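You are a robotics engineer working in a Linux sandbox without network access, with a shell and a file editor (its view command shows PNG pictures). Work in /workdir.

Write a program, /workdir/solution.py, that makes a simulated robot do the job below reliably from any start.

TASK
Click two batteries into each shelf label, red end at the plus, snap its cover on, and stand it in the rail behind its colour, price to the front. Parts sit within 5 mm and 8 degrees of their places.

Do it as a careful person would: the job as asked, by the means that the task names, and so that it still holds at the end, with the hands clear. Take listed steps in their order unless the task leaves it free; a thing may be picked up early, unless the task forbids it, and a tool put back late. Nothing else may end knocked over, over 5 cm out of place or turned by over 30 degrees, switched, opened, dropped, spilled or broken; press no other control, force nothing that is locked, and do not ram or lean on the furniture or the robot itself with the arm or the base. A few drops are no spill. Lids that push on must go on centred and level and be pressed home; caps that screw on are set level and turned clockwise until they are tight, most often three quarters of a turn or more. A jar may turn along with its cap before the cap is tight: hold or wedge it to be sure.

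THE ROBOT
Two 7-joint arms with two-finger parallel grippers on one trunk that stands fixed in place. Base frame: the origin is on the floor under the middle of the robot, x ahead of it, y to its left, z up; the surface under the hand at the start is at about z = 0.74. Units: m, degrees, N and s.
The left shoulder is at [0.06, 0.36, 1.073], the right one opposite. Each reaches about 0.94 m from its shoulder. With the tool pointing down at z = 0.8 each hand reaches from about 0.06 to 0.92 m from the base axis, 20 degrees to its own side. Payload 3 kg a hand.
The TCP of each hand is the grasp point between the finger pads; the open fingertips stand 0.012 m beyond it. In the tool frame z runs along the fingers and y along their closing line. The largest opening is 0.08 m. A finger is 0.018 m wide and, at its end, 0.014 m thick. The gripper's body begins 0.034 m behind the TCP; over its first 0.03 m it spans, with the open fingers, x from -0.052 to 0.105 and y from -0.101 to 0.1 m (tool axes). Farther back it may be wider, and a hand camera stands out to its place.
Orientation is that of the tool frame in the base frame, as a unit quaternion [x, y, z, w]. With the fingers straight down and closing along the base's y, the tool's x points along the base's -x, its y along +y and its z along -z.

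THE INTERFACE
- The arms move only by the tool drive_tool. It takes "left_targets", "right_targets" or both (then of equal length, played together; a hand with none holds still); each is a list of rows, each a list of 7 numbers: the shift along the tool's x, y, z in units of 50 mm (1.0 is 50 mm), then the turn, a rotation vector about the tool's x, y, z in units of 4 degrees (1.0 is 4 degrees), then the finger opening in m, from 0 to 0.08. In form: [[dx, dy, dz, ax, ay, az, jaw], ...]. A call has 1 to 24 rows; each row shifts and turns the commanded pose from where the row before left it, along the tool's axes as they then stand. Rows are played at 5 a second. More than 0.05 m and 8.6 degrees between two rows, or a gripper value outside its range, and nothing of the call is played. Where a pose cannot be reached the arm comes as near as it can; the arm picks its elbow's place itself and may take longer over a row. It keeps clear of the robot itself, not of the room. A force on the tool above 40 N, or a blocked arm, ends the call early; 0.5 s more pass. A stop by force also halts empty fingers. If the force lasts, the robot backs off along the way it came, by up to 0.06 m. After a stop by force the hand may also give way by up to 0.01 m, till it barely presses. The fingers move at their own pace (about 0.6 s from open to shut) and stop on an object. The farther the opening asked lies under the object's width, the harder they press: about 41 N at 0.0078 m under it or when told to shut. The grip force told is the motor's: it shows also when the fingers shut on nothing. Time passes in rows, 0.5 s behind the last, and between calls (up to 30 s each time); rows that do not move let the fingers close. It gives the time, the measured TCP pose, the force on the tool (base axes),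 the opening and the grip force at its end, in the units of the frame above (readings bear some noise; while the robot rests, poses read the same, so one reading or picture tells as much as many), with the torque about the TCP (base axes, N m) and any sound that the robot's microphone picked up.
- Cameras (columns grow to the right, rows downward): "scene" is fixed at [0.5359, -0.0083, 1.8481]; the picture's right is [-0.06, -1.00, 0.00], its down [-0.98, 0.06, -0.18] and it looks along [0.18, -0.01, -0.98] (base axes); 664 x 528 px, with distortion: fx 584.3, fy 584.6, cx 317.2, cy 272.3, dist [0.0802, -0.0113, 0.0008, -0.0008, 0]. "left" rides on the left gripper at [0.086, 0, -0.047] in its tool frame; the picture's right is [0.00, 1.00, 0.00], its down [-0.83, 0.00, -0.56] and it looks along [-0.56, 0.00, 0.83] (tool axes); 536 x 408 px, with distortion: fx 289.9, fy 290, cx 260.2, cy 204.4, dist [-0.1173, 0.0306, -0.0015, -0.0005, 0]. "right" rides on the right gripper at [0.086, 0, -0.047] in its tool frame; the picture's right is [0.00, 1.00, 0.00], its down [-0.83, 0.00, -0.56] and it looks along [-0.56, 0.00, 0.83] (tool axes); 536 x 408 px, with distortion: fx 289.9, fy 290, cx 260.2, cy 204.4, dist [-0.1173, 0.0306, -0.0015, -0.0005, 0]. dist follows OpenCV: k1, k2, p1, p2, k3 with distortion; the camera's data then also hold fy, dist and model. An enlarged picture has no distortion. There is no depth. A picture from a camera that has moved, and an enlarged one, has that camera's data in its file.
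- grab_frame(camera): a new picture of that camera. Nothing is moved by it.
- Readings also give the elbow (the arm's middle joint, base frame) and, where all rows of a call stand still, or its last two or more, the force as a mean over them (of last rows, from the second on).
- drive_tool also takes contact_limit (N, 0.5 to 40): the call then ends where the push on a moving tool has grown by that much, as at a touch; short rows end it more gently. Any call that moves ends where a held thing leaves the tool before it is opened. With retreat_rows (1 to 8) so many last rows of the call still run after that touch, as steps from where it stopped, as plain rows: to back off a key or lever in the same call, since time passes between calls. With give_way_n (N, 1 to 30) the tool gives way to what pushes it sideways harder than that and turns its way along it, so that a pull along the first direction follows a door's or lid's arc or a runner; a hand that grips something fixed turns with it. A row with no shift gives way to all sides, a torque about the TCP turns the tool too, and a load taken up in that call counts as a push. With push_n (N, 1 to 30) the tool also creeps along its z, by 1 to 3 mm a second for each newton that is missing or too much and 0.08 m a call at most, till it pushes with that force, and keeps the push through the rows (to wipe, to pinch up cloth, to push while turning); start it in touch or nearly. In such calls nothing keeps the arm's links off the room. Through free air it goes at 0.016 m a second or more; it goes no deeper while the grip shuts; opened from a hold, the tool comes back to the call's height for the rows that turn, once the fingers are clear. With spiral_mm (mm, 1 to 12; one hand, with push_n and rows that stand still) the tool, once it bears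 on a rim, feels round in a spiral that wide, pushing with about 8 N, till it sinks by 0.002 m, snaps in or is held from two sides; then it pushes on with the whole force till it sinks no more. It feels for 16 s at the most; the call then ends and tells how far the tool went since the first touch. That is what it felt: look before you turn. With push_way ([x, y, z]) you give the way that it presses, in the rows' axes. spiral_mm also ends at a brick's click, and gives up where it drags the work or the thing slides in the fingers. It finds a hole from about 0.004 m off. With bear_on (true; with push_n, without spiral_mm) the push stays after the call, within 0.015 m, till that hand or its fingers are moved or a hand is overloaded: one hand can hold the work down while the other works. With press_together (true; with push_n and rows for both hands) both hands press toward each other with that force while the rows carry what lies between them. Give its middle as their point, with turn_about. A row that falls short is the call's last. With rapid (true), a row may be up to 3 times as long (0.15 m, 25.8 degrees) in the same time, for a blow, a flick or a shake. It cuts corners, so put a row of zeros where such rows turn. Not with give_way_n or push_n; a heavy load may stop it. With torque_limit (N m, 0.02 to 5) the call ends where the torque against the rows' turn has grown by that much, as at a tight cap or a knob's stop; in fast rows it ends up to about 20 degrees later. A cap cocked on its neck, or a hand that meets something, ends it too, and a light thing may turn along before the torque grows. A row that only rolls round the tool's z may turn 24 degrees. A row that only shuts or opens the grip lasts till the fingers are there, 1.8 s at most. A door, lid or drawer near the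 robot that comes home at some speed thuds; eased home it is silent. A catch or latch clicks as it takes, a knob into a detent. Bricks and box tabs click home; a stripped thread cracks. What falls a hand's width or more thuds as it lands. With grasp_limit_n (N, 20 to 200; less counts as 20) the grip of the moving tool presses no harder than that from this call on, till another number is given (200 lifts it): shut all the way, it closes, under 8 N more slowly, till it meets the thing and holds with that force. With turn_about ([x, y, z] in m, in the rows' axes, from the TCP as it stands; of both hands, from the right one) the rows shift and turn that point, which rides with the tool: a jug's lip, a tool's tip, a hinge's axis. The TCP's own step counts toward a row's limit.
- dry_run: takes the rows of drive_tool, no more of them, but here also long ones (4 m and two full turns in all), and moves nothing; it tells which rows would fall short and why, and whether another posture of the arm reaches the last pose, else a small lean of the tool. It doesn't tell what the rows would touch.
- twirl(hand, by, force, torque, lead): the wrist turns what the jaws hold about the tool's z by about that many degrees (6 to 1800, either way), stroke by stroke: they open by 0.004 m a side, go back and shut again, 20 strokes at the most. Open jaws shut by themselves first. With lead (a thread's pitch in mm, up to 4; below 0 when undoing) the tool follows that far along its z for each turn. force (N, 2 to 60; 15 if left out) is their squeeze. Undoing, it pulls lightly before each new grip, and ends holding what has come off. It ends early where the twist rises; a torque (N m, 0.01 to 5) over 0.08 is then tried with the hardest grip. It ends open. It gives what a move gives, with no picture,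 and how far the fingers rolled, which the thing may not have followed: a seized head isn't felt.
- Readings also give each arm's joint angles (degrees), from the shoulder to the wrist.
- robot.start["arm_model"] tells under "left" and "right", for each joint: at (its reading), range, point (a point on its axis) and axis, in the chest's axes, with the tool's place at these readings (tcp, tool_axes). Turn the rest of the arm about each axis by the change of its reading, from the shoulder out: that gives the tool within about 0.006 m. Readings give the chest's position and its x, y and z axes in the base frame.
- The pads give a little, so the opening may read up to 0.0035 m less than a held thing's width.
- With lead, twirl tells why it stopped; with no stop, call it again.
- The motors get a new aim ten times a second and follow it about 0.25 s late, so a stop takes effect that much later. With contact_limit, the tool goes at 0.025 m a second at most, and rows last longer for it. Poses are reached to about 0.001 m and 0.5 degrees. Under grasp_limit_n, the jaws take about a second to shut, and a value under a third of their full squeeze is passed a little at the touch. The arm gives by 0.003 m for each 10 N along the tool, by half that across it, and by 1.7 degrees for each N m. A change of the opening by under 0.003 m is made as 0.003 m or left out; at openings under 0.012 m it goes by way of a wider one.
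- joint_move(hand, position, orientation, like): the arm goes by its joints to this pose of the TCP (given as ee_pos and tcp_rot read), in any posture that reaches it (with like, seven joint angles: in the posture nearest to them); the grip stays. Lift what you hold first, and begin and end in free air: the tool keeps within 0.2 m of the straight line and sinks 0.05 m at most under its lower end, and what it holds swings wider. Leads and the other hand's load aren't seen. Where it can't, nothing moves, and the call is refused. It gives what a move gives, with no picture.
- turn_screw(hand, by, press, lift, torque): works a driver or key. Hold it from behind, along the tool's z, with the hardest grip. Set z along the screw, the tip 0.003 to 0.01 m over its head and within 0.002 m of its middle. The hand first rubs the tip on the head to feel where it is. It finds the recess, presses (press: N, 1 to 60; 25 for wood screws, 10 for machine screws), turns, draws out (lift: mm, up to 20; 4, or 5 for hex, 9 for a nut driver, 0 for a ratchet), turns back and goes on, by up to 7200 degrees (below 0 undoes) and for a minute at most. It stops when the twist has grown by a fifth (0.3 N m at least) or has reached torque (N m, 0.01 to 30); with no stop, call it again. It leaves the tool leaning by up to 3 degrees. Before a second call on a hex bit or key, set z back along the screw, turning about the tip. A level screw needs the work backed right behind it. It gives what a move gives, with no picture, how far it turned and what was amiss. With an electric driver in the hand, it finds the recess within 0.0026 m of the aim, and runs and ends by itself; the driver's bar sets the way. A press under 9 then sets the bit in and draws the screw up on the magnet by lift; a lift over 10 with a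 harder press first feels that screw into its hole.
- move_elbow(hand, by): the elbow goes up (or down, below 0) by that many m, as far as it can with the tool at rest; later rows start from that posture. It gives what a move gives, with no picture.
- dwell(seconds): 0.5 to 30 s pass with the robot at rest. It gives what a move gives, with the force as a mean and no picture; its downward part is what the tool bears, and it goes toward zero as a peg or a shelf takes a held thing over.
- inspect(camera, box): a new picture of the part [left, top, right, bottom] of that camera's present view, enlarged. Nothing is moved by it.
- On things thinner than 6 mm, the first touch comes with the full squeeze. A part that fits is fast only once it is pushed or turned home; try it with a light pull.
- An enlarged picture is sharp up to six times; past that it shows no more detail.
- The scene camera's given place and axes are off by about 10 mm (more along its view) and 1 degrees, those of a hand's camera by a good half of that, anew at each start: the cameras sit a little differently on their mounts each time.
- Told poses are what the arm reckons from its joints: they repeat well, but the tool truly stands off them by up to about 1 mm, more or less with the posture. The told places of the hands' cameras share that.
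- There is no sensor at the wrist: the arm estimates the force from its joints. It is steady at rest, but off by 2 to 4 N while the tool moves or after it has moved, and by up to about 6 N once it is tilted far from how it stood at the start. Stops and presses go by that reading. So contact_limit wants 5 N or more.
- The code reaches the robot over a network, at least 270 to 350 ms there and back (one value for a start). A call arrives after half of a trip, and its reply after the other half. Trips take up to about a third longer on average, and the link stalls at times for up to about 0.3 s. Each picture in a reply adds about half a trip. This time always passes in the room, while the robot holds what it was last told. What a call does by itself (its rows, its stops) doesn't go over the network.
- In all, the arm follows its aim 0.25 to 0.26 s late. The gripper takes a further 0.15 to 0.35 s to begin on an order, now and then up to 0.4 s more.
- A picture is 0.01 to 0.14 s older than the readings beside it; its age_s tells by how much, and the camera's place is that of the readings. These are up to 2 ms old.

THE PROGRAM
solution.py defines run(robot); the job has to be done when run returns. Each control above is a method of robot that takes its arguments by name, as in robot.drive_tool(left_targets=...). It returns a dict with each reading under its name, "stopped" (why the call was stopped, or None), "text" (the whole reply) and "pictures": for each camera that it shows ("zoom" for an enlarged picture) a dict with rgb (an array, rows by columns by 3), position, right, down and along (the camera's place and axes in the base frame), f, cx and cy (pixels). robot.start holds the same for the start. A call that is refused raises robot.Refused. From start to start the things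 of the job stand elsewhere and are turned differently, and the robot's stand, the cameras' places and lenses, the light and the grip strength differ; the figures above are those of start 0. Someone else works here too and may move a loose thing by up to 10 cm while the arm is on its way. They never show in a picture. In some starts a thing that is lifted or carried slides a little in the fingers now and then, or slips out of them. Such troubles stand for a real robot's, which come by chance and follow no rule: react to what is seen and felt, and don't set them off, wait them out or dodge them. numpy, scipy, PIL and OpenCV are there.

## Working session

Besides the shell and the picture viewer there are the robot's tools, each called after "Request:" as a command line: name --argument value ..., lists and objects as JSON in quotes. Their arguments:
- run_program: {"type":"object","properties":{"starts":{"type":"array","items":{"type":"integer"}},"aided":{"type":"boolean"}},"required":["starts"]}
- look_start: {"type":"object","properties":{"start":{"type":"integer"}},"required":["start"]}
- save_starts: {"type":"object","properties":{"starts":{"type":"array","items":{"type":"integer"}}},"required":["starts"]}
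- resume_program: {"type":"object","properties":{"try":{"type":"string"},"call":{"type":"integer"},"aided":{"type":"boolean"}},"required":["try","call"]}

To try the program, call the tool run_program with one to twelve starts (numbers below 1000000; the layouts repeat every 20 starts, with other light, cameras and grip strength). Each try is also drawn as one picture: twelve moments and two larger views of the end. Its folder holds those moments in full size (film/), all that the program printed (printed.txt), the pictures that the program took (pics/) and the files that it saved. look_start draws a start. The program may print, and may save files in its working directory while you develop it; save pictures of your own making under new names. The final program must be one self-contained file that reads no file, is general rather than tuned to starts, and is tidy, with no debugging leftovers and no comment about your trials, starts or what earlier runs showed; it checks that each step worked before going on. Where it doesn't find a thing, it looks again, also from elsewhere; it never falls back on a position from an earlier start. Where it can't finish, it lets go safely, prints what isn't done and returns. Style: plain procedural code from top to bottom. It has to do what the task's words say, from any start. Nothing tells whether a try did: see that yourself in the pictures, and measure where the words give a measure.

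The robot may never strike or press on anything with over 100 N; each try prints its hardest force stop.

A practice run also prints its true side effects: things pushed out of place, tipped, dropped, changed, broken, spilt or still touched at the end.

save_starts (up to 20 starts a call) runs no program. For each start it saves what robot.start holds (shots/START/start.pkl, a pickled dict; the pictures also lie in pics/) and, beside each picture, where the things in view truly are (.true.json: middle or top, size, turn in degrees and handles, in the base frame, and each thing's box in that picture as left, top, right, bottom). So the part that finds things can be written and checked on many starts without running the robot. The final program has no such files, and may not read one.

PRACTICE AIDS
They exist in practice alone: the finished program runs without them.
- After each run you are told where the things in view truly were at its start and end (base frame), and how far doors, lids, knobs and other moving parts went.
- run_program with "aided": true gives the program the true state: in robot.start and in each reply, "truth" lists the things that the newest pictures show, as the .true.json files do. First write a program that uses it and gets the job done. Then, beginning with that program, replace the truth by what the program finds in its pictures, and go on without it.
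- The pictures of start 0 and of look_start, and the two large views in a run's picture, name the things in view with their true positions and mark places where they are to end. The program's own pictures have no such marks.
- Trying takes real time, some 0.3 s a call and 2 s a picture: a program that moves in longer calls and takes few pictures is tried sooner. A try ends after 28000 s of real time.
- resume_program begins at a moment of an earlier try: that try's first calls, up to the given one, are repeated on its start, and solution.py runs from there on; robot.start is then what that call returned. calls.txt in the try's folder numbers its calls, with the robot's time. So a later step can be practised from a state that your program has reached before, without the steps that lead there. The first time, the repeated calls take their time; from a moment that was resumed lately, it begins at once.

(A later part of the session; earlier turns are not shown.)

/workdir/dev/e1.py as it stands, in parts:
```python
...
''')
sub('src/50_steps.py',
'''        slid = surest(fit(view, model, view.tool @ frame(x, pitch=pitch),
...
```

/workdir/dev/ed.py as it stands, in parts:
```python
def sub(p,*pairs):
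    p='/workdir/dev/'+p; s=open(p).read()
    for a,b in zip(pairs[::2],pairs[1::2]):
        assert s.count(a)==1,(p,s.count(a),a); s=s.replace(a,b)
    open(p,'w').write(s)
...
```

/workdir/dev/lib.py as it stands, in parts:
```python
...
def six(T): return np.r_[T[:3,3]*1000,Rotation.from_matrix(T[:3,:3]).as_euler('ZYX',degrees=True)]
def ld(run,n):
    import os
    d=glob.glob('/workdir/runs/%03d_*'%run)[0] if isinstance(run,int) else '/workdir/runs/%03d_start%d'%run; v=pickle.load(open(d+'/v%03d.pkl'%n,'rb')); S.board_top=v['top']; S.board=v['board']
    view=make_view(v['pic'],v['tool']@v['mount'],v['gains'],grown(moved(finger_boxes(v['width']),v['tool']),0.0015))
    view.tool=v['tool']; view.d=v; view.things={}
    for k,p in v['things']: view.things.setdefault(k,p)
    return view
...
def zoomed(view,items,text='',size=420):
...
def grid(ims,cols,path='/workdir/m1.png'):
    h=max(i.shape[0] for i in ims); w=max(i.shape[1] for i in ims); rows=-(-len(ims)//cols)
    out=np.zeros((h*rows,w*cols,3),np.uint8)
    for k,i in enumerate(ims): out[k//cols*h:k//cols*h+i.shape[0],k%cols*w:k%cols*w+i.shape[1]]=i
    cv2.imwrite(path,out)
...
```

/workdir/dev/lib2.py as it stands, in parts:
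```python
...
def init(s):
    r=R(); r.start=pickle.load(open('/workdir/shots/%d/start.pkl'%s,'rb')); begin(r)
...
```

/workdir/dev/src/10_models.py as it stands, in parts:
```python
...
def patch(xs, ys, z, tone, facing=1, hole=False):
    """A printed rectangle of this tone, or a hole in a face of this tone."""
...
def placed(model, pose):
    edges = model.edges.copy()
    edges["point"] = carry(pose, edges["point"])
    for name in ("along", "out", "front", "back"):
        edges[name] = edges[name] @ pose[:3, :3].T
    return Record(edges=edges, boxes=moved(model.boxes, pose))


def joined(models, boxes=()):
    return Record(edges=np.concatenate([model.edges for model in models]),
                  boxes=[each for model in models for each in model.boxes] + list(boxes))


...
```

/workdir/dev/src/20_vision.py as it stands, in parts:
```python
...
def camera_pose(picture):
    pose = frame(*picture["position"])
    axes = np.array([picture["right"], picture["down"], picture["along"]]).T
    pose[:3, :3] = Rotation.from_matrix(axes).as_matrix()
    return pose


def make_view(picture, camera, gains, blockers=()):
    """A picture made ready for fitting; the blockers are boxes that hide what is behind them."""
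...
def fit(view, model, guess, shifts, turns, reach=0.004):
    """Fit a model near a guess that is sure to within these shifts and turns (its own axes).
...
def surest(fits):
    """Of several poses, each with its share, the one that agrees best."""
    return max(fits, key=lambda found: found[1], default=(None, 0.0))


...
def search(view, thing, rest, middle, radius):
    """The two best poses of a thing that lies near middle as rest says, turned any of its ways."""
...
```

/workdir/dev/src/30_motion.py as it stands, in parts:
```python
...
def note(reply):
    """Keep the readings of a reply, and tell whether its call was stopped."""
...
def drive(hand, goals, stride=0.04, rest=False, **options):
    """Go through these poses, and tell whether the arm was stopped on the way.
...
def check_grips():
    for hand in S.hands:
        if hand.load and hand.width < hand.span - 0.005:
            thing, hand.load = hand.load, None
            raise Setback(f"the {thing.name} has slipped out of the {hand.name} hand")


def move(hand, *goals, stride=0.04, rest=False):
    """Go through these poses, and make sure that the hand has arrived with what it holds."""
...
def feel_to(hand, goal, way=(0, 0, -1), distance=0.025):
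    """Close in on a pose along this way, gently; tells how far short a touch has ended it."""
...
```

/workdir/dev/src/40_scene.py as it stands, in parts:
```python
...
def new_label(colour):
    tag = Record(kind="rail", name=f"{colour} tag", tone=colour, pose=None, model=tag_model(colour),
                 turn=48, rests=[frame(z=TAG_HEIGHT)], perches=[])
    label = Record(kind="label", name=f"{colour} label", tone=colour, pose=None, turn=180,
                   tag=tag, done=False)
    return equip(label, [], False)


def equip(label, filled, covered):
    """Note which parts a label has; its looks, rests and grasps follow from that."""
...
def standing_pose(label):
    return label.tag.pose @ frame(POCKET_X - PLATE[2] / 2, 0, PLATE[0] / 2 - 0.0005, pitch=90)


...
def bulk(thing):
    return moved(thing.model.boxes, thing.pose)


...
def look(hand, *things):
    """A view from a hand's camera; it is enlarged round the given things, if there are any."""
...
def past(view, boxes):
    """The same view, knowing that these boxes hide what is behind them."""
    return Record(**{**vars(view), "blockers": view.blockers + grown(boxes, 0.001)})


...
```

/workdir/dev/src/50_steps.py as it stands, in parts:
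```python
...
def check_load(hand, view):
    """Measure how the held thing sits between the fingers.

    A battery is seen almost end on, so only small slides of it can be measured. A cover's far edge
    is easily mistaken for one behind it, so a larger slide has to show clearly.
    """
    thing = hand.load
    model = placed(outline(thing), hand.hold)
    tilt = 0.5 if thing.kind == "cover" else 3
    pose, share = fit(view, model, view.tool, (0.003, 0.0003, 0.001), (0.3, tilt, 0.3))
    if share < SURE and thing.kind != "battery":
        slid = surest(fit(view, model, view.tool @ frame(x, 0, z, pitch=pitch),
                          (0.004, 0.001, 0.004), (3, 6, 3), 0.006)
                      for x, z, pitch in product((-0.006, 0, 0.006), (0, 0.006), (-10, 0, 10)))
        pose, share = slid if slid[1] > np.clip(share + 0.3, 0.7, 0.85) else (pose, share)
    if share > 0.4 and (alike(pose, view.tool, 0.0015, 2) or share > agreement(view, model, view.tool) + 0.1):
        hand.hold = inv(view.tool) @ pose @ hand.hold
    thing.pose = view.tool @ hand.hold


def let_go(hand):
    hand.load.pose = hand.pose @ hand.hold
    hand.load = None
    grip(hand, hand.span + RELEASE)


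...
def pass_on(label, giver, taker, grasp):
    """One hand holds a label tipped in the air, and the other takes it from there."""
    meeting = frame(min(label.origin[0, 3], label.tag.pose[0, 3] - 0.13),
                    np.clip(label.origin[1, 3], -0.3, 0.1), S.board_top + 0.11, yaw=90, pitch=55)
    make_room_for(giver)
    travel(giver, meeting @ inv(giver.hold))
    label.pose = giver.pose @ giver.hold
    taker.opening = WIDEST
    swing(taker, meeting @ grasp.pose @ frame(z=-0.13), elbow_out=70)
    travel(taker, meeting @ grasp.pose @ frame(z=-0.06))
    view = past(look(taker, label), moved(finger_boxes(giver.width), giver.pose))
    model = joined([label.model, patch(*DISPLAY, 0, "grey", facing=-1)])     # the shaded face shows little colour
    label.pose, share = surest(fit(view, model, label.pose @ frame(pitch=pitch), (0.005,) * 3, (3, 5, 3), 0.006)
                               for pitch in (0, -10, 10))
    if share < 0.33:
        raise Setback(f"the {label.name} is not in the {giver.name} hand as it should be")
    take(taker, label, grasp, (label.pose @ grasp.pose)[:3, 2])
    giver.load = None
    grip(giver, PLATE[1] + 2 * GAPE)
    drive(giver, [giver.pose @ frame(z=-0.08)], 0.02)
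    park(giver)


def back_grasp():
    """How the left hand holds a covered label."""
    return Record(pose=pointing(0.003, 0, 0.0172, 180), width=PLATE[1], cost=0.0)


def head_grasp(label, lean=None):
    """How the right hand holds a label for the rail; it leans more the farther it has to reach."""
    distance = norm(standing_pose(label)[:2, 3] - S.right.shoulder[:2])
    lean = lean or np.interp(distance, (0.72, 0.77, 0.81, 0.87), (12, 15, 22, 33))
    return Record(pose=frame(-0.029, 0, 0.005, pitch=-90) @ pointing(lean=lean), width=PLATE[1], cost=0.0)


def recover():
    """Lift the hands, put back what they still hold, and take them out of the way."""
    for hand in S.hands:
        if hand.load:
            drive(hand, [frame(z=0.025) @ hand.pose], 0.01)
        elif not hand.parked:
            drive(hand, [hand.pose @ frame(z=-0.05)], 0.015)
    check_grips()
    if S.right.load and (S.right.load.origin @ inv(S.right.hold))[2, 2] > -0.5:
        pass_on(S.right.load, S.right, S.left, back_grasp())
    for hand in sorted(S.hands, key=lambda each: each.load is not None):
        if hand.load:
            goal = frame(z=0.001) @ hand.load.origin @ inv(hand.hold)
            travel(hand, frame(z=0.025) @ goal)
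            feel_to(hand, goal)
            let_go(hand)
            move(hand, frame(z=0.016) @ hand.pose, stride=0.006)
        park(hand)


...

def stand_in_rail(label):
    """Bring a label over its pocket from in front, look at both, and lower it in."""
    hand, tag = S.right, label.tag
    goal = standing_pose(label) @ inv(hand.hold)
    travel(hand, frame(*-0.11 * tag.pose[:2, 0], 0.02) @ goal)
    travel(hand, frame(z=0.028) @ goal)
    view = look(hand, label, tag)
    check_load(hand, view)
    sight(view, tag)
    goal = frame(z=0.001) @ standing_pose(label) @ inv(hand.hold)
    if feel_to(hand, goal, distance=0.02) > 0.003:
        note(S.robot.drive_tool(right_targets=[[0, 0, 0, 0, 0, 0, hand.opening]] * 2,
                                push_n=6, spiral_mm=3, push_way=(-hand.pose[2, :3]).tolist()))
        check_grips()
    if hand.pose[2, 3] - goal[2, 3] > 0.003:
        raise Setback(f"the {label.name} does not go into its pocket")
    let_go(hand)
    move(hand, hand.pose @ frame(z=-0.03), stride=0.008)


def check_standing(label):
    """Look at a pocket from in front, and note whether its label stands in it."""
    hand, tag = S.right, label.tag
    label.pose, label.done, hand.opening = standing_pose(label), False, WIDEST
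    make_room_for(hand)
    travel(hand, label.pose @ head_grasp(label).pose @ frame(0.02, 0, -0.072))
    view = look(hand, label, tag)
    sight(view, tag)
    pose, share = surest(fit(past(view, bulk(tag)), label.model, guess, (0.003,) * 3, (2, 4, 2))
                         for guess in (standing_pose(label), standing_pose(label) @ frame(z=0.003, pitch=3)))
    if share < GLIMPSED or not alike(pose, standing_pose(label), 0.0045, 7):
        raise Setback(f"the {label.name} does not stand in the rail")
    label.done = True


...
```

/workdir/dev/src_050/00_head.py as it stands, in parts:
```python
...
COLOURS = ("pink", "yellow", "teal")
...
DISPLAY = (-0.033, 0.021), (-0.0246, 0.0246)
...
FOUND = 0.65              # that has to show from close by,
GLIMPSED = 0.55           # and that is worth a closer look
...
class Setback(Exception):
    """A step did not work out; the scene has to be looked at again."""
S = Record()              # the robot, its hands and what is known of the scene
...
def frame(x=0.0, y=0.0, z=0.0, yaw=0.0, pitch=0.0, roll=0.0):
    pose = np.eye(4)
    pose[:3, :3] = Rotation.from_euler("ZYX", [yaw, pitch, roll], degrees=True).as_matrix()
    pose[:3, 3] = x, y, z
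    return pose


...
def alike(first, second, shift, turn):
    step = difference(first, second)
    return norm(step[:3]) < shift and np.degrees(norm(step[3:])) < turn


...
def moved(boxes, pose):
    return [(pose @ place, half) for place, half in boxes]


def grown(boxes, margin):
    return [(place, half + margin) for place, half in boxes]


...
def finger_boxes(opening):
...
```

```bash
cd /workdir/dev; cat /workdir/runs/050_start1004/pics/182_zoom.json | head -c 900; echo; cat >> lib2.py <<'EOF'
import json
def fromrun(d,n,calrun,hand,width):
    "a view from the pics folder of a final-build try, with the mount of a dev run on the same start"
    f=glob.glob('/workdir/runs/%s/pics/%03d_*.png'%(d,n))[0]; j=json.load(open(f[:-4]+'.json')); j['rgb']=cv2.imread(f)[:,:,::-1].copy()
    vs=[ld(calrun,k) for k in range(1,34)]; first=[v for v in vs if v.d['hand']==hand][0]; last=[v for v in vs if v.d['hand']==hand][-1]
    tool=camera_pose(j)@inv(first.d['mount'])
    view=make_view(j,tool@last.d['mount'],last.d['gains'],grown(moved(finger_boxes(width),tool),0.0015)); view.tool=tool; view.d=dict(pic=j); view.things=last.things
    return view
EOF
cat > t61.py <<'EOF'
exec(open('lib2.py').read())
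init(4); D='050_start1004'; C=(51,1004)
lab=equip(S.labels[1],[0,1],True)
v=fromrun(D,182,C,'right',0.058); lab.tag.pose=v.things['yellow tag']
g=head_grasp(lab); hold=inv(g.pose)
print('tool',six(v.tool),'nominal label',six(inv(standing_pose(lab))@v.tool@hold))
ims=[zoomed(v,[(lab.model,v.tool@hold)],'nominal')]
model=placed(lab.model,hold)
pose,share=fit(v,model,v.tool,(0.003,0.0003,0.001),(0.3,3,0.3)); print('narrow',six(inv(v.tool)@pose),share)
ims.append(zoomed(v,[(model,pose)],'narrow'))
fs=[fit(v,model,v.tool@frame(x,0,z,pitch=p),(0.004,0.001,0.004),(3,6,3),0.006) for x,z,p in product((-0.006,0,0.006),(0,0.006),(-10,0,10))]
for p,s in sorted(fs,key=lambda f:-f[1])[:4]: print('wide',six(inv(v.tool)@p),s)
ims.append(zoomed(v,[(model,surest(fs)[0])],'wide'))
print('label rel standing',six(inv(standing_pose(lab))@surest(fs)[0]@hold))
for n in (191,200,373):
    w=fromrun(D,n,C,'left',0.08); exp=w.tool@frame(z=0.06)@inv(back_grasp().pose)
    m=joined([lab.model,patch(*DISPLAY,0,'grey',facing=-1)])
    fs=[fit(w,m,exp@frame(x,0,z,pitch=p),(0.005,)*3,(3,5,3),0.006) for x,z,p in product((-0.008,0,0.008),(-0.008,0,0.008),(-20,-10,0,10,20))]
    p,s=surest(fs); print(n,six(inv(exp)@p),s); ims.append(zoomed(w,[(m,exp)],'expected %d'%n))
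grid(ims,3)
EOF
python3 t61.py
```

```text
{"position": [0.5862, -0.1502, 0.8816], "right": [0.003, 1.0, -0.0034], "down": [0.6953, 0.0004, 0.7187], "along": [0.7187, -0.0046, -0.6953], "f": 326.9, "cx": 267.3, "cy": 163.2, "age_s": 0.047}
tool [ 679.08 -151.49  852.6   179.96   11.67 -179.77] nominal label [-25.86  -0.6    1.18  -0.22   0.33  -0.07]
narrow [-0.7  -0.05 -0.68 -0.01 -0.16 -0.01] 0.8253968253968254
wide [-0.73 -0.07 -0.67 -0.06 -0.13 -0.05] 0.8253968253968254
wide [-0.73 -0.07 -0.67 -0.05 -0.14 -0.05] 0.8253968253968254
wide [-0.75 -0.07 -0.66 -0.05 -0.12 -0.05] 0.8253968253968254
wide [-0.68 -0.07 -0.7  -0.05 -0.19 -0.05] 0.8201058201058201
label rel standing [-26.65  -0.65   1.83  -0.19   0.19  -0.14]
191 [10.42 -0.27  4.38 -0.23  0.08  0.41] 0.4492753623188406
200 [10.75  0.8   2.78 -0.21  1.46  0.1 ] 0.4492753623188406
373 [10.7   0.32  3.15  0.09  3.56 -0.05] 0.42028985507246375
```

View /workdir/m1.png

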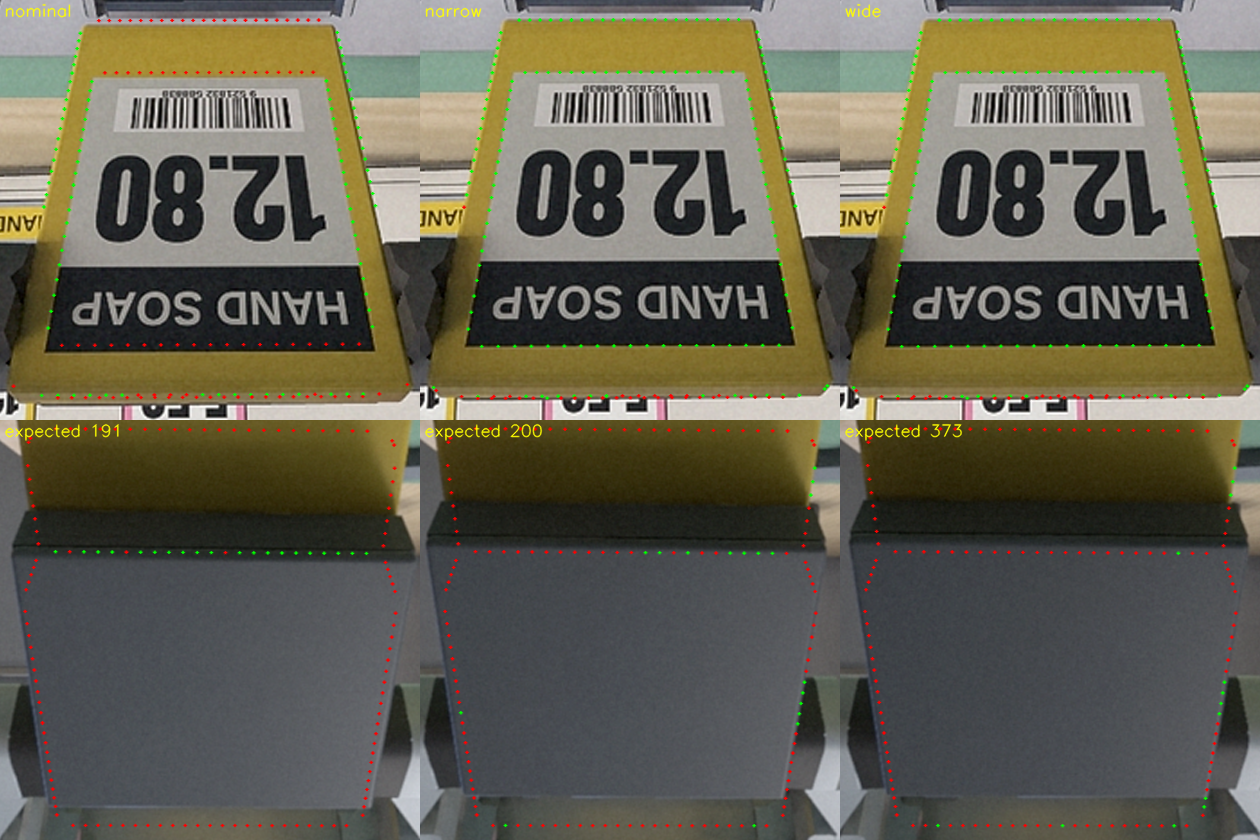

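```bash
cd /workdir; cat > solution.py <<'EOF'
def run(robot):
    print(robot.start["text"][:900])
    robot.grab_frame(camera="right")
EOF
grep -h "load .* change" runs/04[0-9]*/log.txt runs/03[3-9]*/log.txt | sed 's/.*load \(.*\) change \[\([^]]*\)\].*/\1|\2/' | python3 -c "
import sys,numpy as np
n=0
for l in sys.stdin:
    k,v=l.split('|'); v=np.array(v.split(),float); n+=1
    if np.linalg.norm(v[:3])>3.5 or abs(v[3:]).max()>4: print(k,v)
print(n)"
```

```text
cover [ 1.2 -0.2 -2.8  0.9 -6.8  0.6]
cover [ 0.7 -0.6 -1.5  2.6 -5.9  2.8]
cover [ 1.   0.  -2.7 -0.1 -7.5  0.1]
yellow label [ 1.5 -0.2  3.5  0.  -3.8 -0. ]
1007
```

Request:
resume_program --try "050_start1004" --call 155 --aided true

```text
start 1004: the program ran to its end; ended at 329 s after 1 calls; force stops 0; side effects: el yellow is still touched; el cover2 is still touched; picture: runs/052_start1004/film.png
truly, at the start (base frame, m): shelf label middle [0.536, -0.26, 0.755], turned 90.0 degrees; shelf label middle [0.538, -0.016, 0.755], turned -140.0 degrees; shelf label middle [0.537, -0.128, 0.755], turned -91.0 degrees; battery middle [0.663, 0.21, 0.761], turned -90.0 degrees; battery middle [0.663, 0.11, 0.761], turned 90.0 degrees; battery cover middle [0.666, -0.438, 0.755], turned -69.0 degrees; battery middle [0.583, 0.21, 0.761], turned 90.0 degrees; battery middle [0.583, 0.11, 0.761], turned -90.0 degrees; battery cover middle [0.575, -0.503, 0.755], turned 61.0 degrees; battery middle [0.503, 0.21, 0.761], turned -90.0 degrees; battery middle [0.503, 0.11, 0.761], turned 90.0 degrees; battery cover middle [0.493, -0.41, 0.755], turned -90.0 degrees; green kit board middle [0.583, -0.15, 0.749], turned -90.0 degrees; label rail middle [0.678, -0.15, 0.761],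 turned -90.0 degrees
truly, at the end (base frame, m): shelf label middle [0.536, -0.26, 0.755], turned 90.0 degrees; shelf label middle [0.683, -0.149, 0.798], turned 90.0 degrees; shelf label middle [0.537, -0.128, 0.755], turned -91.0 degrees; battery middle [0.663, 0.21, 0.761], turned -90.0 degrees; battery middle [0.663, 0.11, 0.761], turned 90.0 degrees; battery cover middle [0.666, -0.438, 0.755], turned -69.0 degrees; battery middle [0.583, 0.21, 0.761], turned 90.0 degrees; battery middle [0.583, 0.11, 0.761], turned -90.0 degrees; battery cover middle [0.575, -0.503, 0.755], turned 61.0 degrees; battery middle [0.689, -0.149, 0.795], turned 90.0 degrees; battery middle [0.69, -0.149, 0.816], turned 90.0 degrees; battery cover middle [0.691, -0.149, 0.806], turned -90.0 degrees; label rail middle [0.678, -0.15, 0.761], turned -90.0 degrees; green kit board middle [0.583, -0.15, 0.749], turned -90.0 degrees; shelf label leaflet middle [0.905, -0.194, 0.873], turned -88.0 degrees
time: 328.5
left_ee_pos: [0.4197, 0.43, 0.9869]
left_tcp_rot: [0.001, 1.0, 0.001, 0.0]
left_wrist_force: [-0.3, 0.3, 0.8]
left_ft_torque: [0.02, -0.09, 0.02]
left_gripper_width: 0.0747
left_grip_force: 0.1
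left_joint angles: [-25.7, -25.9, 15.4, 157.7, 9.0, 47.7, -17.9]
left_elbow: [0.009, 0.3109, 1.392]
right_ee_pos: [0.6769, -0.1487, 0.8394]
right_tcp_rot: [0.002, 0.994, 0.002, 0.105]
right_wrist_force: [0.5, -1.6, 2.5]
right_ft_torque: [0.04, -0.01, 0.16]
right_gripper_width: 0.0585
right_grip_force: 18.4
right_joint angles: [-5.1, 35.9, 24.3, 110.9, -36.9, 28.4, 45.3]
right_elbow: [0.308, -0.348, 1.285]
right joints allow a turn about the tool's z of: [130.0, -270.0]
chest position: [0.0, -0.0, 1.073]
chest axes: [[1.0, 0.0, 0.0], [0.0, 1.0, 0.0], [0.0, 0.0, 1.0]]
stopped in row 3 (right hand): the force on the tool changed by as much as was asked; the commanded pose now lies on the
```

```bash
cd /workdir/dev; cat > /tmp/e.py <<'EOF'
from ed import *
sub('src/50_steps.py','''def stand_in_rail(label):
    """Bring a label over its pocket from in front, look at both, and lower it in."""
''','''def stands(view, label):
    """Whether a label shows upright and at the bottom of its pocket."""
    home = standing_pose(label)
    pose, share = surest(fit(past(view, bulk(label.tag)), label.model, guess, (0.003,) * 3, (2, 4, 2))
                         for guess in (label.pose, home, home @ frame(z=0.003, pitch=3)))
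    return share > GLIMPSED and alike(pose, home, 0.0045, 7)


def stand_in_rail(label):
    """Bring a label over its pocket from in front, look at both, and lower it in.

    An early touch means that it bears on the rim, or that it has slid down in the fingers and is in.
    """
''','''    if feel_to(hand, goal, distance=0.02) > 0.003:
        note(''','''    if feel_to(hand, goal, distance=0.02) > 0.003 and not stands(look(hand, label, tag), label):
        note(''','''        check_grips()
    if hand.pose[2, 3] - goal[2, 3] > 0.003:
        raise Setback(f"the {label.name} does not go into its pocket")
''','''        check_grips()
        if hand.pose[2, 3] - goal[2, 3] > 0.003:
            raise Setback(f"the {label.name} does not go into its pocket")
''','''    pose, share = surest(fit(past(view, bulk(tag)), label.model, guess, (0.003,) * 3, (2, 4, 2))
                         for guess in (standing_pose(label), standing_pose(label) @ frame(z=0.003, pitch=3)))
    if share < GLIMPSED or not alike(pose, standing_pose(label), 0.0045, 7):
''','''    if not stands(view, label):
''','''        slid = surest(fit(view, model, view.tool @ frame(x, 0, z, pitch=pitch),
                          (0.004, 0.001, 0.004), (3, 6, 3), 0.006)
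                      for x, z, pitch in product((-0.006, 0, 0.006), (0, 0.006), (-10, 0, 10)))
        pose, share = slid if slid[1] > np.clip(share + 0.3, 0.7, 0.85) else (pose, share)
''','''        slid = surest(fit(view, model, view.tool @ frame(x, 0, z, pitch=pitch),
                          (0.004, 0.001, 0.004), (3, 6, 3), 0.006)
                      for x, z, pitch in product((-0.006, 0, 0.006), (0, 0.006, 0.013), (-10, 0, 10)))
        needed = np.clip(share + 0.3, 0.7, 0.85) if thing.kind == "cover" else max(share + 0.1, FOUND)
        pose, share = slid if slid[1] > needed else (pose, share)
''','''            drive(hand, [frame(z=0.025) @ hand.pose], 0.01)
        elif not hand.parked:
            drive(hand, [hand.pose @ frame(z=-0.05)], 0.015)
    check_grips()
''','''            drive(hand, [frame(z=0.025) @ hand.pose], 0.01, rest=True)
            check_load(hand, look(hand, hand.load))
        elif not hand.parked:
            drive(hand, [hand.pose @ frame(z=-0.05)], 0.015)
    check_grips()
''')
EOF
PYTHONPATH=. python3 /tmp/e.py; ls ../runs/052_start1004/pics; cat > t61.py <<'EOF'
exec(open('lib2.py').read())
import os
init(4); C=(51,1004)
lab=equip(S.labels[1],[0,1],True)
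n=int(sorted(f for f in os.listdir('/workdir/runs/052_start1004/pics') if 'right.png' in f)[-1][:3])
v=fromrun('052_start1004',n,C,'right',0.058); lab.tag.pose=v.things['yellow tag']
hold=inv(head_grasp(lab).pose); lab.pose=v.tool@hold
print('held rel standing',six(inv(standing_pose(lab))@lab.pose)); print('stands',stands(v,lab))
for g in (lab.pose,standing_pose(lab)):
    p,s=fit(past(v,bulk(lab.tag)),lab.model,g,(0.003,)*3,(2,4,2)); print(six(inv(standing_pose(lab))@p),s)
h=S.right; h.load=lab; h.hold=hold; t=time.time(); check_load(h,v); print('hold change',six(inv(hold)@h.hold),time.time()-t)
# a label that is still above its pocket must not count as standing
for run,n in (((48,162),91),((51,1004),33),((49,166),33)):
    v=ld(run,n); nx=ld(run,n+1); col=[c for c in COLOURS if v.things[c+' label'][2,3]>0.81][0]
    l=equip(new_label(col),[0,1],True); l.tag.pose=nx.things[col+' tag']; l.pose=v.things[col+' label']
    for dz in (0,0.013,0.02):
        l.tag.pose=frame(z=dz)@nx.things[col+' tag']; print(run,'%.0f mm too high'%(1000*(l.pose[2,3]-standing_pose(l)[2,3])),stands(v,l),round(fit(past(v,bulk(l.tag)),l.model,standing_pose(l),(0.003,)*3,(2,4,2))[1],2))
EOF
python3 t61.py
```

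```text
186_right.json
186_right.png
held rel standing [-12.05   2.26  -0.63   0.2   -0.07  -0.09]
stands True
[-12.24   2.02   2.95   0.21   3.89  -0.79] 0.4855072463768116
[ 0.38  2.11  1.99  0.09  3.52 -0.28] 0.8711656441717791
hold change [12.46 -0.2   2.65 -0.14  3.67 -0.14] 0.5101974010467529
(48, 162) 28 mm too high False 0.37
(48, 162) 15 mm too high False 0.48
(48, 162) 8 mm too high False 0.91
(51, 1004) 27 mm too high False 0.36
(51, 1004) 14 mm too high False 0.43
(51, 1004) 7 mm too high False 0.65
(49, 166) 27 mm too high False 0.38
(49, 166) 14 mm too high False 0.42
(49, 166) 7 mm too high False 0.58
```

```bash
cd /workdir; python3 - <<'EOF'
import glob,re,numpy as np
r={}
for f in sorted(glob.glob('runs/0[345]*/log.txt')):
    run=int(f[5:8]); way=None
    for l in open(f):
        m=re.search(r'pass (\w+) ->',l)
        if m: way=m.group(1)
        if ' take ' in l and way and (run>=42 or way=='right'):
            try: r.setdefault(way,[]).append((max(eval(l[l.rindex('['):])),f[5:-8]))
            except Exception as e: pass
            way=None
        if 'as it should be' in l: print(f,l.strip()[:150])
for k,v in r.items():
    v.sort(); print(k,len(v),np.percentile([x[0] for x in v],(1,5,25,50)),v[:8])
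EOF
```

```text
runs/042_start85/log.txt [328 643s] !! SETBACK the teal label is not in the left hand as it should be [0.83, 0.66, 0.5, 0.25, 0.25, 0.23]
runs/042_start85/log.txt [371 743s] !! SETBACK the teal label is not in the left hand as it should be [0.83, 0.76, 0.5, 0.21, 0.22, 0.2]
right 13 [0.4412 0.446  0.46   0.47  ] [(0.44, '039_start42'), (0.45, '039_start42'), (0.45, '039_start42'), (0.46, '039_start40'), (0.46, '039_start42'), (0.47, '039_start40'), (0.47, '039_start40'), (0.47, '039_start40')]
left 128 [0.4827 0.6675 0.86   0.89  ] [(0.41, '042_start85'), (0.48, '042_start99'), (0.49, '048_start172'), (0.57, '049_start169'), (0.63, '049_start162'), (0.64, '048_start162'), (0.65, '043_start75'), (0.7, '048_start179')]
```

```bash
cd /workdir/dev; cat > /tmp/e.py <<'EOF'
from ed import *
sub('src/50_steps.py','''    """Measure how the held thing sits between the fingers.
''','''    """Measure how the held thing sits between the fingers, and tell whether it shows there.
''','''    thing.pose = view.tool @ hand.hold

''','''    thing.pose = view.tool @ hand.hold
    return share > GLIMPSED

''','''    if share < 0.33:
''','''    if share < 0.33 and not check_load(giver, look(giver, label)):
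''')
EOF
PYTHONPATH=. python3 /tmp/e.py; cd ..; sh dev/build.sh; python3 - <<'EOF'
s=open('/workdir/solution.py').read()
s=s.replace('if share < 0.33 and','if share < 1.33 and')
a='''    let_go(hand)
    move(hand, hand.pose @ frame(z=-0.03), stride=0.008)'''
assert s.count(a)==1
s=s.replace(a,'''    if not hasattr(label,'jam') and label.tone!='pink': label.jam=1; raise Setback('forced jam')
'''+a)
open('/workdir/solution.py','w').write(s)
EOF
```

```text
1715 solution.py
```

Request:
run_program --starts '[1004,172,85]' --aided true

```text
start 1004: the program ran to its end; ended at 938 s after 481 calls; force stops 0; side effects: none; picture: runs/053_start1004/film.png
truly, at the start (base frame, m): shelf label middle [0.536, -0.26, 0.755], turned 90.0 degrees; shelf label middle [0.538, -0.016, 0.755], turned -140.0 degrees; shelf label middle [0.537, -0.128, 0.755], turned -91.0 degrees; battery middle [0.663, 0.21, 0.761], turned -90.0 degrees; battery middle [0.663, 0.11, 0.761], turned 90.0 degrees; battery cover middle [0.666, -0.438, 0.755], turned -69.0 degrees; battery middle [0.583, 0.21, 0.761], turned 90.0 degrees; battery middle [0.583, 0.11, 0.761], turned -90.0 degrees; battery cover middle [0.575, -0.503, 0.755], turned 61.0 degrees; battery middle [0.503, 0.21, 0.761], turned -90.0 degrees; battery middle [0.503, 0.11, 0.761], turned 90.0 degrees; battery cover middle [0.493, -0.41, 0.755], turned -90.0 degrees; green kit board middle [0.583, -0.15, 0.749], turned -90.0 degrees; label rail middle [0.678, -0.15, 0.761], turned -90.0 degrees
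truly, at the end (base frame, m): shelf label middle [0.536, -0.26, 0.755], turned 90.0 degrees; shelf label middle [0.683, -0.151, 0.798], turned 90.0 degrees; shelf label middle [0.543, -0.106, 0.755], turned -174.0 degrees; battery middle [0.663, 0.21, 0.761], turned -90.0 degrees; battery middle [0.663, 0.11, 0.761], turned 90.0 degrees; battery cover middle [0.666, -0.438, 0.755], turned -69.0 degrees; battery cover middle [0.544, -0.114, 0.763], turned 6.0 degrees; battery cover middle [0.691, -0.151, 0.805], turned -90.0 degrees; green kit board middle [0.583, -0.15, 0.749], turned -90.0 degrees; label rail middle [0.678, -0.15, 0.761], turned -90.0 degrees; shelf label leaflet middle [0.905, -0.194, 0.873], turned -88.0 degrees
Looking again: forced jam.
Looking again: the teal label has slipped out of the left hand.
Looking again: forced jam.
Looking again: the left arm did not get where it should.
Looking again: the left arm did not get where it should.
Looking again: the left arm did not get where it should.
Looking again: the left arm did not get where it should.
Looking again: the left arm did not get where it should.
Looking again: the left arm did not get where it should.
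Looking again: the left arm did not get where it should.
Looking again: the left arm did not get where it should.
Looking again: the left arm did not get where it should.
Looking again: the left arm did not get where it should.
Looking again: the left arm did not get where it should.
Looking again: the left arm did not get where it should.
Looking again: the left arm did not get where it should.
Looking again: the left arm did not get where it should.
Looking again: the left arm did not get where it should.
Looking again: the left arm did not get where it should.
Looking again: the left arm did not get where it should.
Looking again: the left arm did not get where it should.
Looking again: the left arm did not get where it should.
Looking again: the left arm did not get where it should.
Looking again: the left arm did not get where it should.
Not done: the pink label has 0 batteries and no cover, and does not stand in the rail.
Not done: the teal label has 2 batteries and its cover, and does not stand in the rail.
calls 481 looks 107 time 937.8 cpu 92

start 172: the program ran to its end; ended at 1502 s after 719 calls; force stops 0; side effects: none; picture: runs/053_start172/film.png
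truly, at the start (base frame, m): shelf label middle [0.686, -0.26, 0.755], turned 90.0 degrees; shelf label middle [0.676, -0.011, 0.755], turned 119.0 degrees; shelf label middle [0.688, -0.144, 0.755], turned 63.0 degrees; battery middle [0.813, 0.21, 0.761], turned -90.0 degrees; battery middle [0.813, 0.11, 0.761], turned 90.0 degrees; battery cover middle [0.823, -0.41, 0.755], turned -90.0 degrees; battery middle [0.733, 0.21, 0.761], turned 90.0 degrees; battery middle [0.733, 0.11, 0.761], turned -90.0 degrees; battery cover middle [0.742, -0.451, 0.755], turned 3.0 degrees; battery middle [0.653, 0.21, 0.761], turned -90.0 degrees; battery middle [0.653, 0.11, 0.761], turned 90.0 degrees; battery cover middle [0.643, -0.41, 0.755], turned -90.0 degrees; green kit board middle [0.733, -0.15, 0.749], turned -90.0 degrees; label rail middle [0.828, -0.15, 0.761], turned -90.0 degrees
truly, at the end (base frame, m): shelf label middle [0.686, -0.26, 0.755], turned 90.0 degrees; shelf label middle [0.833, -0.15, 0.798], turned 90.0 degrees; shelf label middle [0.624, -0.012, 0.755], turned -180.0 degrees; battery middle [0.813, 0.21, 0.761], turned -90.0 degrees; battery middle [0.813, 0.11, 0.761], turned 90.0 degrees; battery cover middle [0.823, -0.41, 0.755], turned -90.0 degrees; battery cover middle [0.624, -0.02, 0.763], turned 0.0 degrees; battery cover middle [0.841, -0.15, 0.806], turned -90.0 degrees
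Looking again: the yellow label is not in the left hand as it should be.
Looking again: the yellow label is not in the left hand as it should be.
Looking again: forced jam.
Looking again: the teal label is not in the left hand as it should be.
Looking again: the teal label is not in the left hand as it should be.
Looking again: the teal label is not in the left hand as it should be.
Looking again: the teal label is not in the left hand as it should be.
Looking again: the teal label is not in the left hand as it should be.
Traceback (most recent call last):
  File "solution.py", line 1694, in run
    try: _run(_Robot(robot))
         ~~~~^^^^^^^^^^^^^^^
  File "solution.py", line 1582, in run
    survey()
    ~~~~~~^^
  File "solution.py", line 1650, in g
    if before: before(*a, **k)
               ~~~~~~^^^^^^^^^
  File "solution.py", line 1685, in _stop
    if len(_D.last) >= 5 and len(set(_D.last[-5:])) == 1: raise RuntimeError('looping')
                                                          ^^^^^^^^^^^^^^^^^^^^^^^^^^^^^
RuntimeError: looping

calls 719 looks 165 time 1502.0 cpu 231

start 85: the program ran to its end; ended at 1485 s after 741 calls; force stops 0; side effects: none; picture: runs/053_start85/film.png
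truly, at the start (base frame, m): shelf label middle [0.586, -0.26, 0.755], turned 90.0 degrees; shelf label middle [0.596, -0.054, 0.755], turned -2.0 degrees; shelf label middle [0.586, -0.15, 0.755], turned 90.0 degrees; battery middle [0.713, 0.21, 0.761], turned -90.0 degrees; battery middle [0.713, 0.11, 0.761], turned 90.0 degrees; battery cover middle [0.732, -0.427, 0.755], turned 31.0 degrees; battery middle [0.633, 0.21, 0.761], turned 90.0 degrees; battery middle [0.633, 0.11, 0.761], turned -90.0 degrees; battery cover middle [0.634, -0.453, 0.755], turned 15.0 degrees; battery middle [0.553, 0.21, 0.761], turned -90.0 degrees; battery middle [0.553, 0.11, 0.761], turned 90.0 degrees; battery cover middle [0.543, -0.41, 0.755], turned -90.0 degrees; green kit board middle [0.633, -0.15, 0.749], turned -90.0 degrees; label rail middle [0.728, -0.15, 0.761], turned -90.0 degrees; shelf label leaflet middle [0.962, -0.116, 0.873], turned -100.0 degrees
truly, at the end (base frame, m): shelf label middle [0.733, -0.055, 0.798], turned 90.0 degrees; shelf label middle [0.733, -0.15, 0.798], turned 90.0 degrees; shelf label middle [0.733, -0.244, 0.798], turned 90.0 degrees; battery middle [0.739, -0.055, 0.795], turned 90.0 degrees; battery middle [0.74, -0.055, 0.816], turned 89.0 degrees; battery cover middle [0.741, -0.055, 0.805], turned -90.0 degrees; battery cover middle [0.741, -0.244, 0.805], turned -90.0 degrees; battery cover middle [0.741, -0.15, 0.806], turned -90.0 degrees; green kit board middle [0.633, -0.15, 0.749], turned -90.0 degrees
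Looking again: the yellow label is not where it was.
Looking again: forced jam.
Looking again: the battery has slipped out of the left hand.
Looking again: the battery has slipped out of the left hand.
Looking again: forced jam.
Looking again: the pink label has slipped out of the right hand.
calls 741 looks 169 time 1484.6 cpu 179
```

```bash
cd /workdir; grep -c "forced jam" solution.py dev/src/50_steps.py; diff -r dev/src_050 dev/src | grep -c '^[<>]'; c=$(grep "did not get" runs/053_start1004/log.txt | head -1 | sed 's/^\[\([0-9]*\).*/\1/'); awk -v a=$((c-22)) -v b=$((c+8)) '/^\[[0-9]+ /{n=substr($1,2)+0} n>=a && n<=b' runs/053_start1004/log.txt | grep -v inspect | sed 's/  */ /g' | cut -c1-230
```

```text
solution.py:1
dev/src/50_steps.py:0
36
[392 783s] look 83 right q [-39. 42. 50. 115. -59. 37. 50.]
[392 783s] load teal label change [-1.3 0.1 2.1 0. 0.1 -0.2] [ 670.8 -245.2 823.6 114.6 89.6 115. ] err [-0.7 0.7 -1.5] trueyaw 89.0 tilt 90 [0.8] w 0.0588
[392 783s] sight teal tag [ 651.4 -243.5 759.7 -0. -0. -0. ] err [-0.6 1.5 -0.3] trueyaw -90.0 tilt 0 [0.97, 0.98]
[396 790s] feel short -0.3 off [ 0.6 -0.2 0.1 -0.1 -0.3 -0.1] F -0.1
[396 790s] !! SETBACK forced jam [0.97, 0.98]
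[396 790s] == recover 
[398 792s] look 84 right q [-37. 42. 49. 115. -59. 36. 49.]
[398 792s] load teal label change [-0.2 -0. 0. -0.1 0.5 -0.1] [ 672.7 -244.1 822.4 168.3 89.6 168.2] err [-0.8 0.9 -0.6] trueyaw 90.0 tilt 90 [0.86] w 0.0588
[398 792s] pass right -> left
[400 803s] * joint_move [] None []
[400 803s] swung left [ 136. -55. -104. 136. 6. 6. -83.]
[402 805s] look 85 left q [ 150. -58. -112. 129. 6. 1. -82.]
[403 805s] look 86 right q [-72. 79. 74. 139. -59. 31. -48.]
[403 805s] load teal label change [ 0.2 -0.1 -0.2 0. -0.1 -0. ] [ 521. -130.4 858.1 90.6 54.8 0.5] err [-0. 0.8 0.5] trueyaw 180.0 tilt 55 [0.45, 0.52, 0.41, 0.41] w 0.0588
[403 805s] take [ 521. -130.4 858.1 90.6 54.8 0.5] err [-0. 0.8 0.5] trueyaw 180.0 tilt 55 [0.52, 0.41, 0.41]
[407 814s] feel short 0.3 off [ 0.1 0.7 -0.3 -0.2 -0.1 -0.3] F 0.9
[408 815s] closed to 0.0588
[408 815s] closed left teal label 0.0588
[412 829s] * joint_move [] None []
[412 829s] swung right [ -6. -25. -6. 158. -3. 47. -9.]
[413 832s] * drive_tool ['left_targets'] None ['left hand out of reach, approached as far as the arm can: row 7 (row 7: joint 1, 2 at its end (1 is at the shoulder); short by 0.005 m and 3.0 degrees)']
[413 832s] !! SETBACK the left arm did not get where it should [0.82, 0.5, 0.45, 0.52, 0.41, 0.41]
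[413 832s] == recover 
[415 834s] look 87 left q [164. -94. -94. 99. -94. 76. -4.]
[415 834s] load teal label change [-0.4 -0.2 0.6 -0.1 -3.7 0.1] [ 524.7 -131.4 812.9 92.7 14.1 0.2] err [-1.4 -0.6 2.2] trueyaw -178.0 tilt 10 [0.81] w 0.0588
[416 836s] * drive_tool ['left_targets'] None ['left hand out of reach, approached as far as the arm can: row 1 (row 1: joint 1, 2 at its end (1 is at the shoulder); short by 0.017 m and 6.0 degrees)']
[416 836s] !! SETBACK the left arm did not get where it should [0.81]
[416 836s] == recover 
[418 838s] look 88 left q [164. -94. -91. 100. -93. 80. -4.]
[418 838s] load teal label change [-0.1 -0. 0.1 -0. 0.1 0. ] [ 524.1 -130.4 835.9 92.7 13.4 0.2] err [-1.9 -0.7 2.2] trueyaw -178.0 tilt 9 [0.8] w 0.0588
[419 839s] * drive_tool ['left_targets'] None ['left hand out of reach, approached as far as the arm can: row 1 (row 1: joint 1 at its end (1 is at the shoulder); short by 0.014 m and 3.0 degrees)']
[419 839s] !! SETBACK the left arm did not get where it should [0.8]
[419 839s] == recover 
[421 841s] look 89 left q [164. -89. -92. 99. -88. 79. -4.]
[421 841s] load teal label change [ 0. -0. -0.1 0. -0.3 0. ] [ 524.9 -129. 859.7 92.8 13.3 0.6] err [-2.1 -1.3 2. ] trueyaw -178.0 tilt 9 [0.2, 0.0, 0.0, 0.0] w 0.0588
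```

```bash
cd /workdir; for s in 1004 172 85; do echo == $s; grep -A6 " pass left" runs/053_start$s/log.txt | grep " load " | sed 's/  */ /g; s/\] \[.*trueyaw/] ../' | cut -c1-130; done
```

```text
== 1004
== 172
== 85
```

```bash
cd /workdir; ls; ls dev; cat dev/build.sh; wc -l dev/src/*; diff -r dev/src_050 dev/src
```

```text
__pycache__
dev
m1.png
m2.png
pics
runs
shots
solution.py
start0
tab.py
base.py
build.sh
c13.npy
col.py
cov.pkl
e1.py
ed.py
exp_head.py
exp_slip.py
g1.py
g2.py
g3.py
g4.py
geo.py
hooks.py
kin.py
last.sh
lg.sh
lib.py
lib2.py
mont.py
mount13.npy
o27.npy
pass.pkl
reg.py
res.py
rows.pkl
sol_012.py
sol_021.py
src
src_019
src_021
src_030
src_033
src_039
src_041
src_047
src_050
t1.py
t10.py
t11.py
t12.py
t13.py
t14.py
t15.py
t16.py
t17.py
t18.py
t19.py
t2.py
t20.py
t21.py
t22.py
t23.py
t24.py
t25.py
t26.py
t27.py
t28.py
t29.py
t3.py
t30.py
t31.py
t32.py
t33.py
t34.py
t35.py
t36.py
t37.py
t38.py
t39.py
t4.py
t40.py
t41.py
t42.py
t43.py
t44.py
t45.py
t46.py
t47.py
t48.py
t49.py
t5.py
t50.py
t51.py
t52.py
t53.py
t54.py
t55.py
t56.py
t57.py
t58.py
t59.py
t6.py
t60.py
t61.py
t7.py
t8.py
t9.py
#!/bin/sh
cd /workdir
if [ "$1" = final ]; then cat dev/src/*.py > solution.py; else cat dev/src/*.py dev/hooks.py > solution.py; echo "INJECT = dict(${1})" >> solution.py; fi
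python3 -m py_compile solution.py && wc -l solution.py
  177 dev/src/00_head.py
  128 dev/src/10_models.py
  207 dev/src/20_vision.py
  144 dev/src/30_motion.py
  431 dev/src/40_scene.py
  508 dev/src/50_steps.py
 1595 total
diff -r dev/src_050/50_steps.py dev/src/50_steps.py
85c85
<     """Measure how the held thing sits between the fingers.
---
>     """Measure how the held thing sits between the fingers, and tell whether it shows there.
97,98c97,99
<                       for x, z, pitch in product((-0.006, 0, 0.006), (0, 0.006), (-10, 0, 10)))
<         pose, share = slid if slid[1] > np.clip(share + 0.3, 0.7, 0.85) else (pose, share)
---
>                       for x, z, pitch in product((-0.006, 0, 0.006), (0, 0.006, 0.013), (-10, 0, 10)))
>         needed = np.clip(share + 0.3, 0.7, 0.85) if thing.kind == "cover" else max(share + 0.1, FOUND)
>         pose, share = slid if slid[1] > needed else (pose, share)
101a103
>     return share > GLIMPSED
152c154
<     if share < 0.33:
---
>     if share < 0.33 and not check_load(giver, look(giver, label)):
177c179,180
<             drive(hand, [frame(z=0.025) @ hand.pose], 0.01)
---
>             drive(hand, [frame(z=0.025) @ hand.pose], 0.01, rest=True)
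>             check_load(hand, look(hand, hand.load))
393a397,404
> def stands(view, label):
>     """Whether a label shows upright and at the bottom of its pocket."""
>     home = standing_pose(label)
>     pose, share = surest(fit(past(view, bulk(label.tag)), label.model, guess, (0.003,) * 3, (2, 4, 2))
>                          for guess in (label.pose, home, home @ frame(z=0.003, pitch=3)))
>     return share > GLIMPSED and alike(pose, home, 0.0045, 7)
> 
> 
395c406,409
<     """Bring a label over its pocket from in front, look at both, and lower it in."""
---
>     """Bring a label over its pocket from in front, look at both, and lower it in.
> 
>     An early touch means that it bears on the rim, or that it has slid down in the fingers and is in.
>     """
404c418
<     if feel_to(hand, goal, distance=0.02) > 0.003:
---
>     if feel_to(hand, goal, distance=0.02) > 0.003 and not stands(look(hand, label, tag), label):
408,409c422,423
<     if hand.pose[2, 3] - goal[2, 3] > 0.003:
<         raise Setback(f"the {label.name} does not go into its pocket")
---
>         if hand.pose[2, 3] - goal[2, 3] > 0.003:
>             raise Setback(f"the {label.name} does not go into its pocket")
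422,424c436
<     pose, share = surest(fit(past(view, bulk(tag)), label.model, guess, (0.003,) * 3, (2, 4, 2))
<                          for guess in (standing_pose(label), standing_pose(label) @ frame(z=0.003, pitch=3)))
<     if share < GLIMPSED or not alike(pose, standing_pose(label), 0.0045, 7):
---
>     if not stands(view, label):
```

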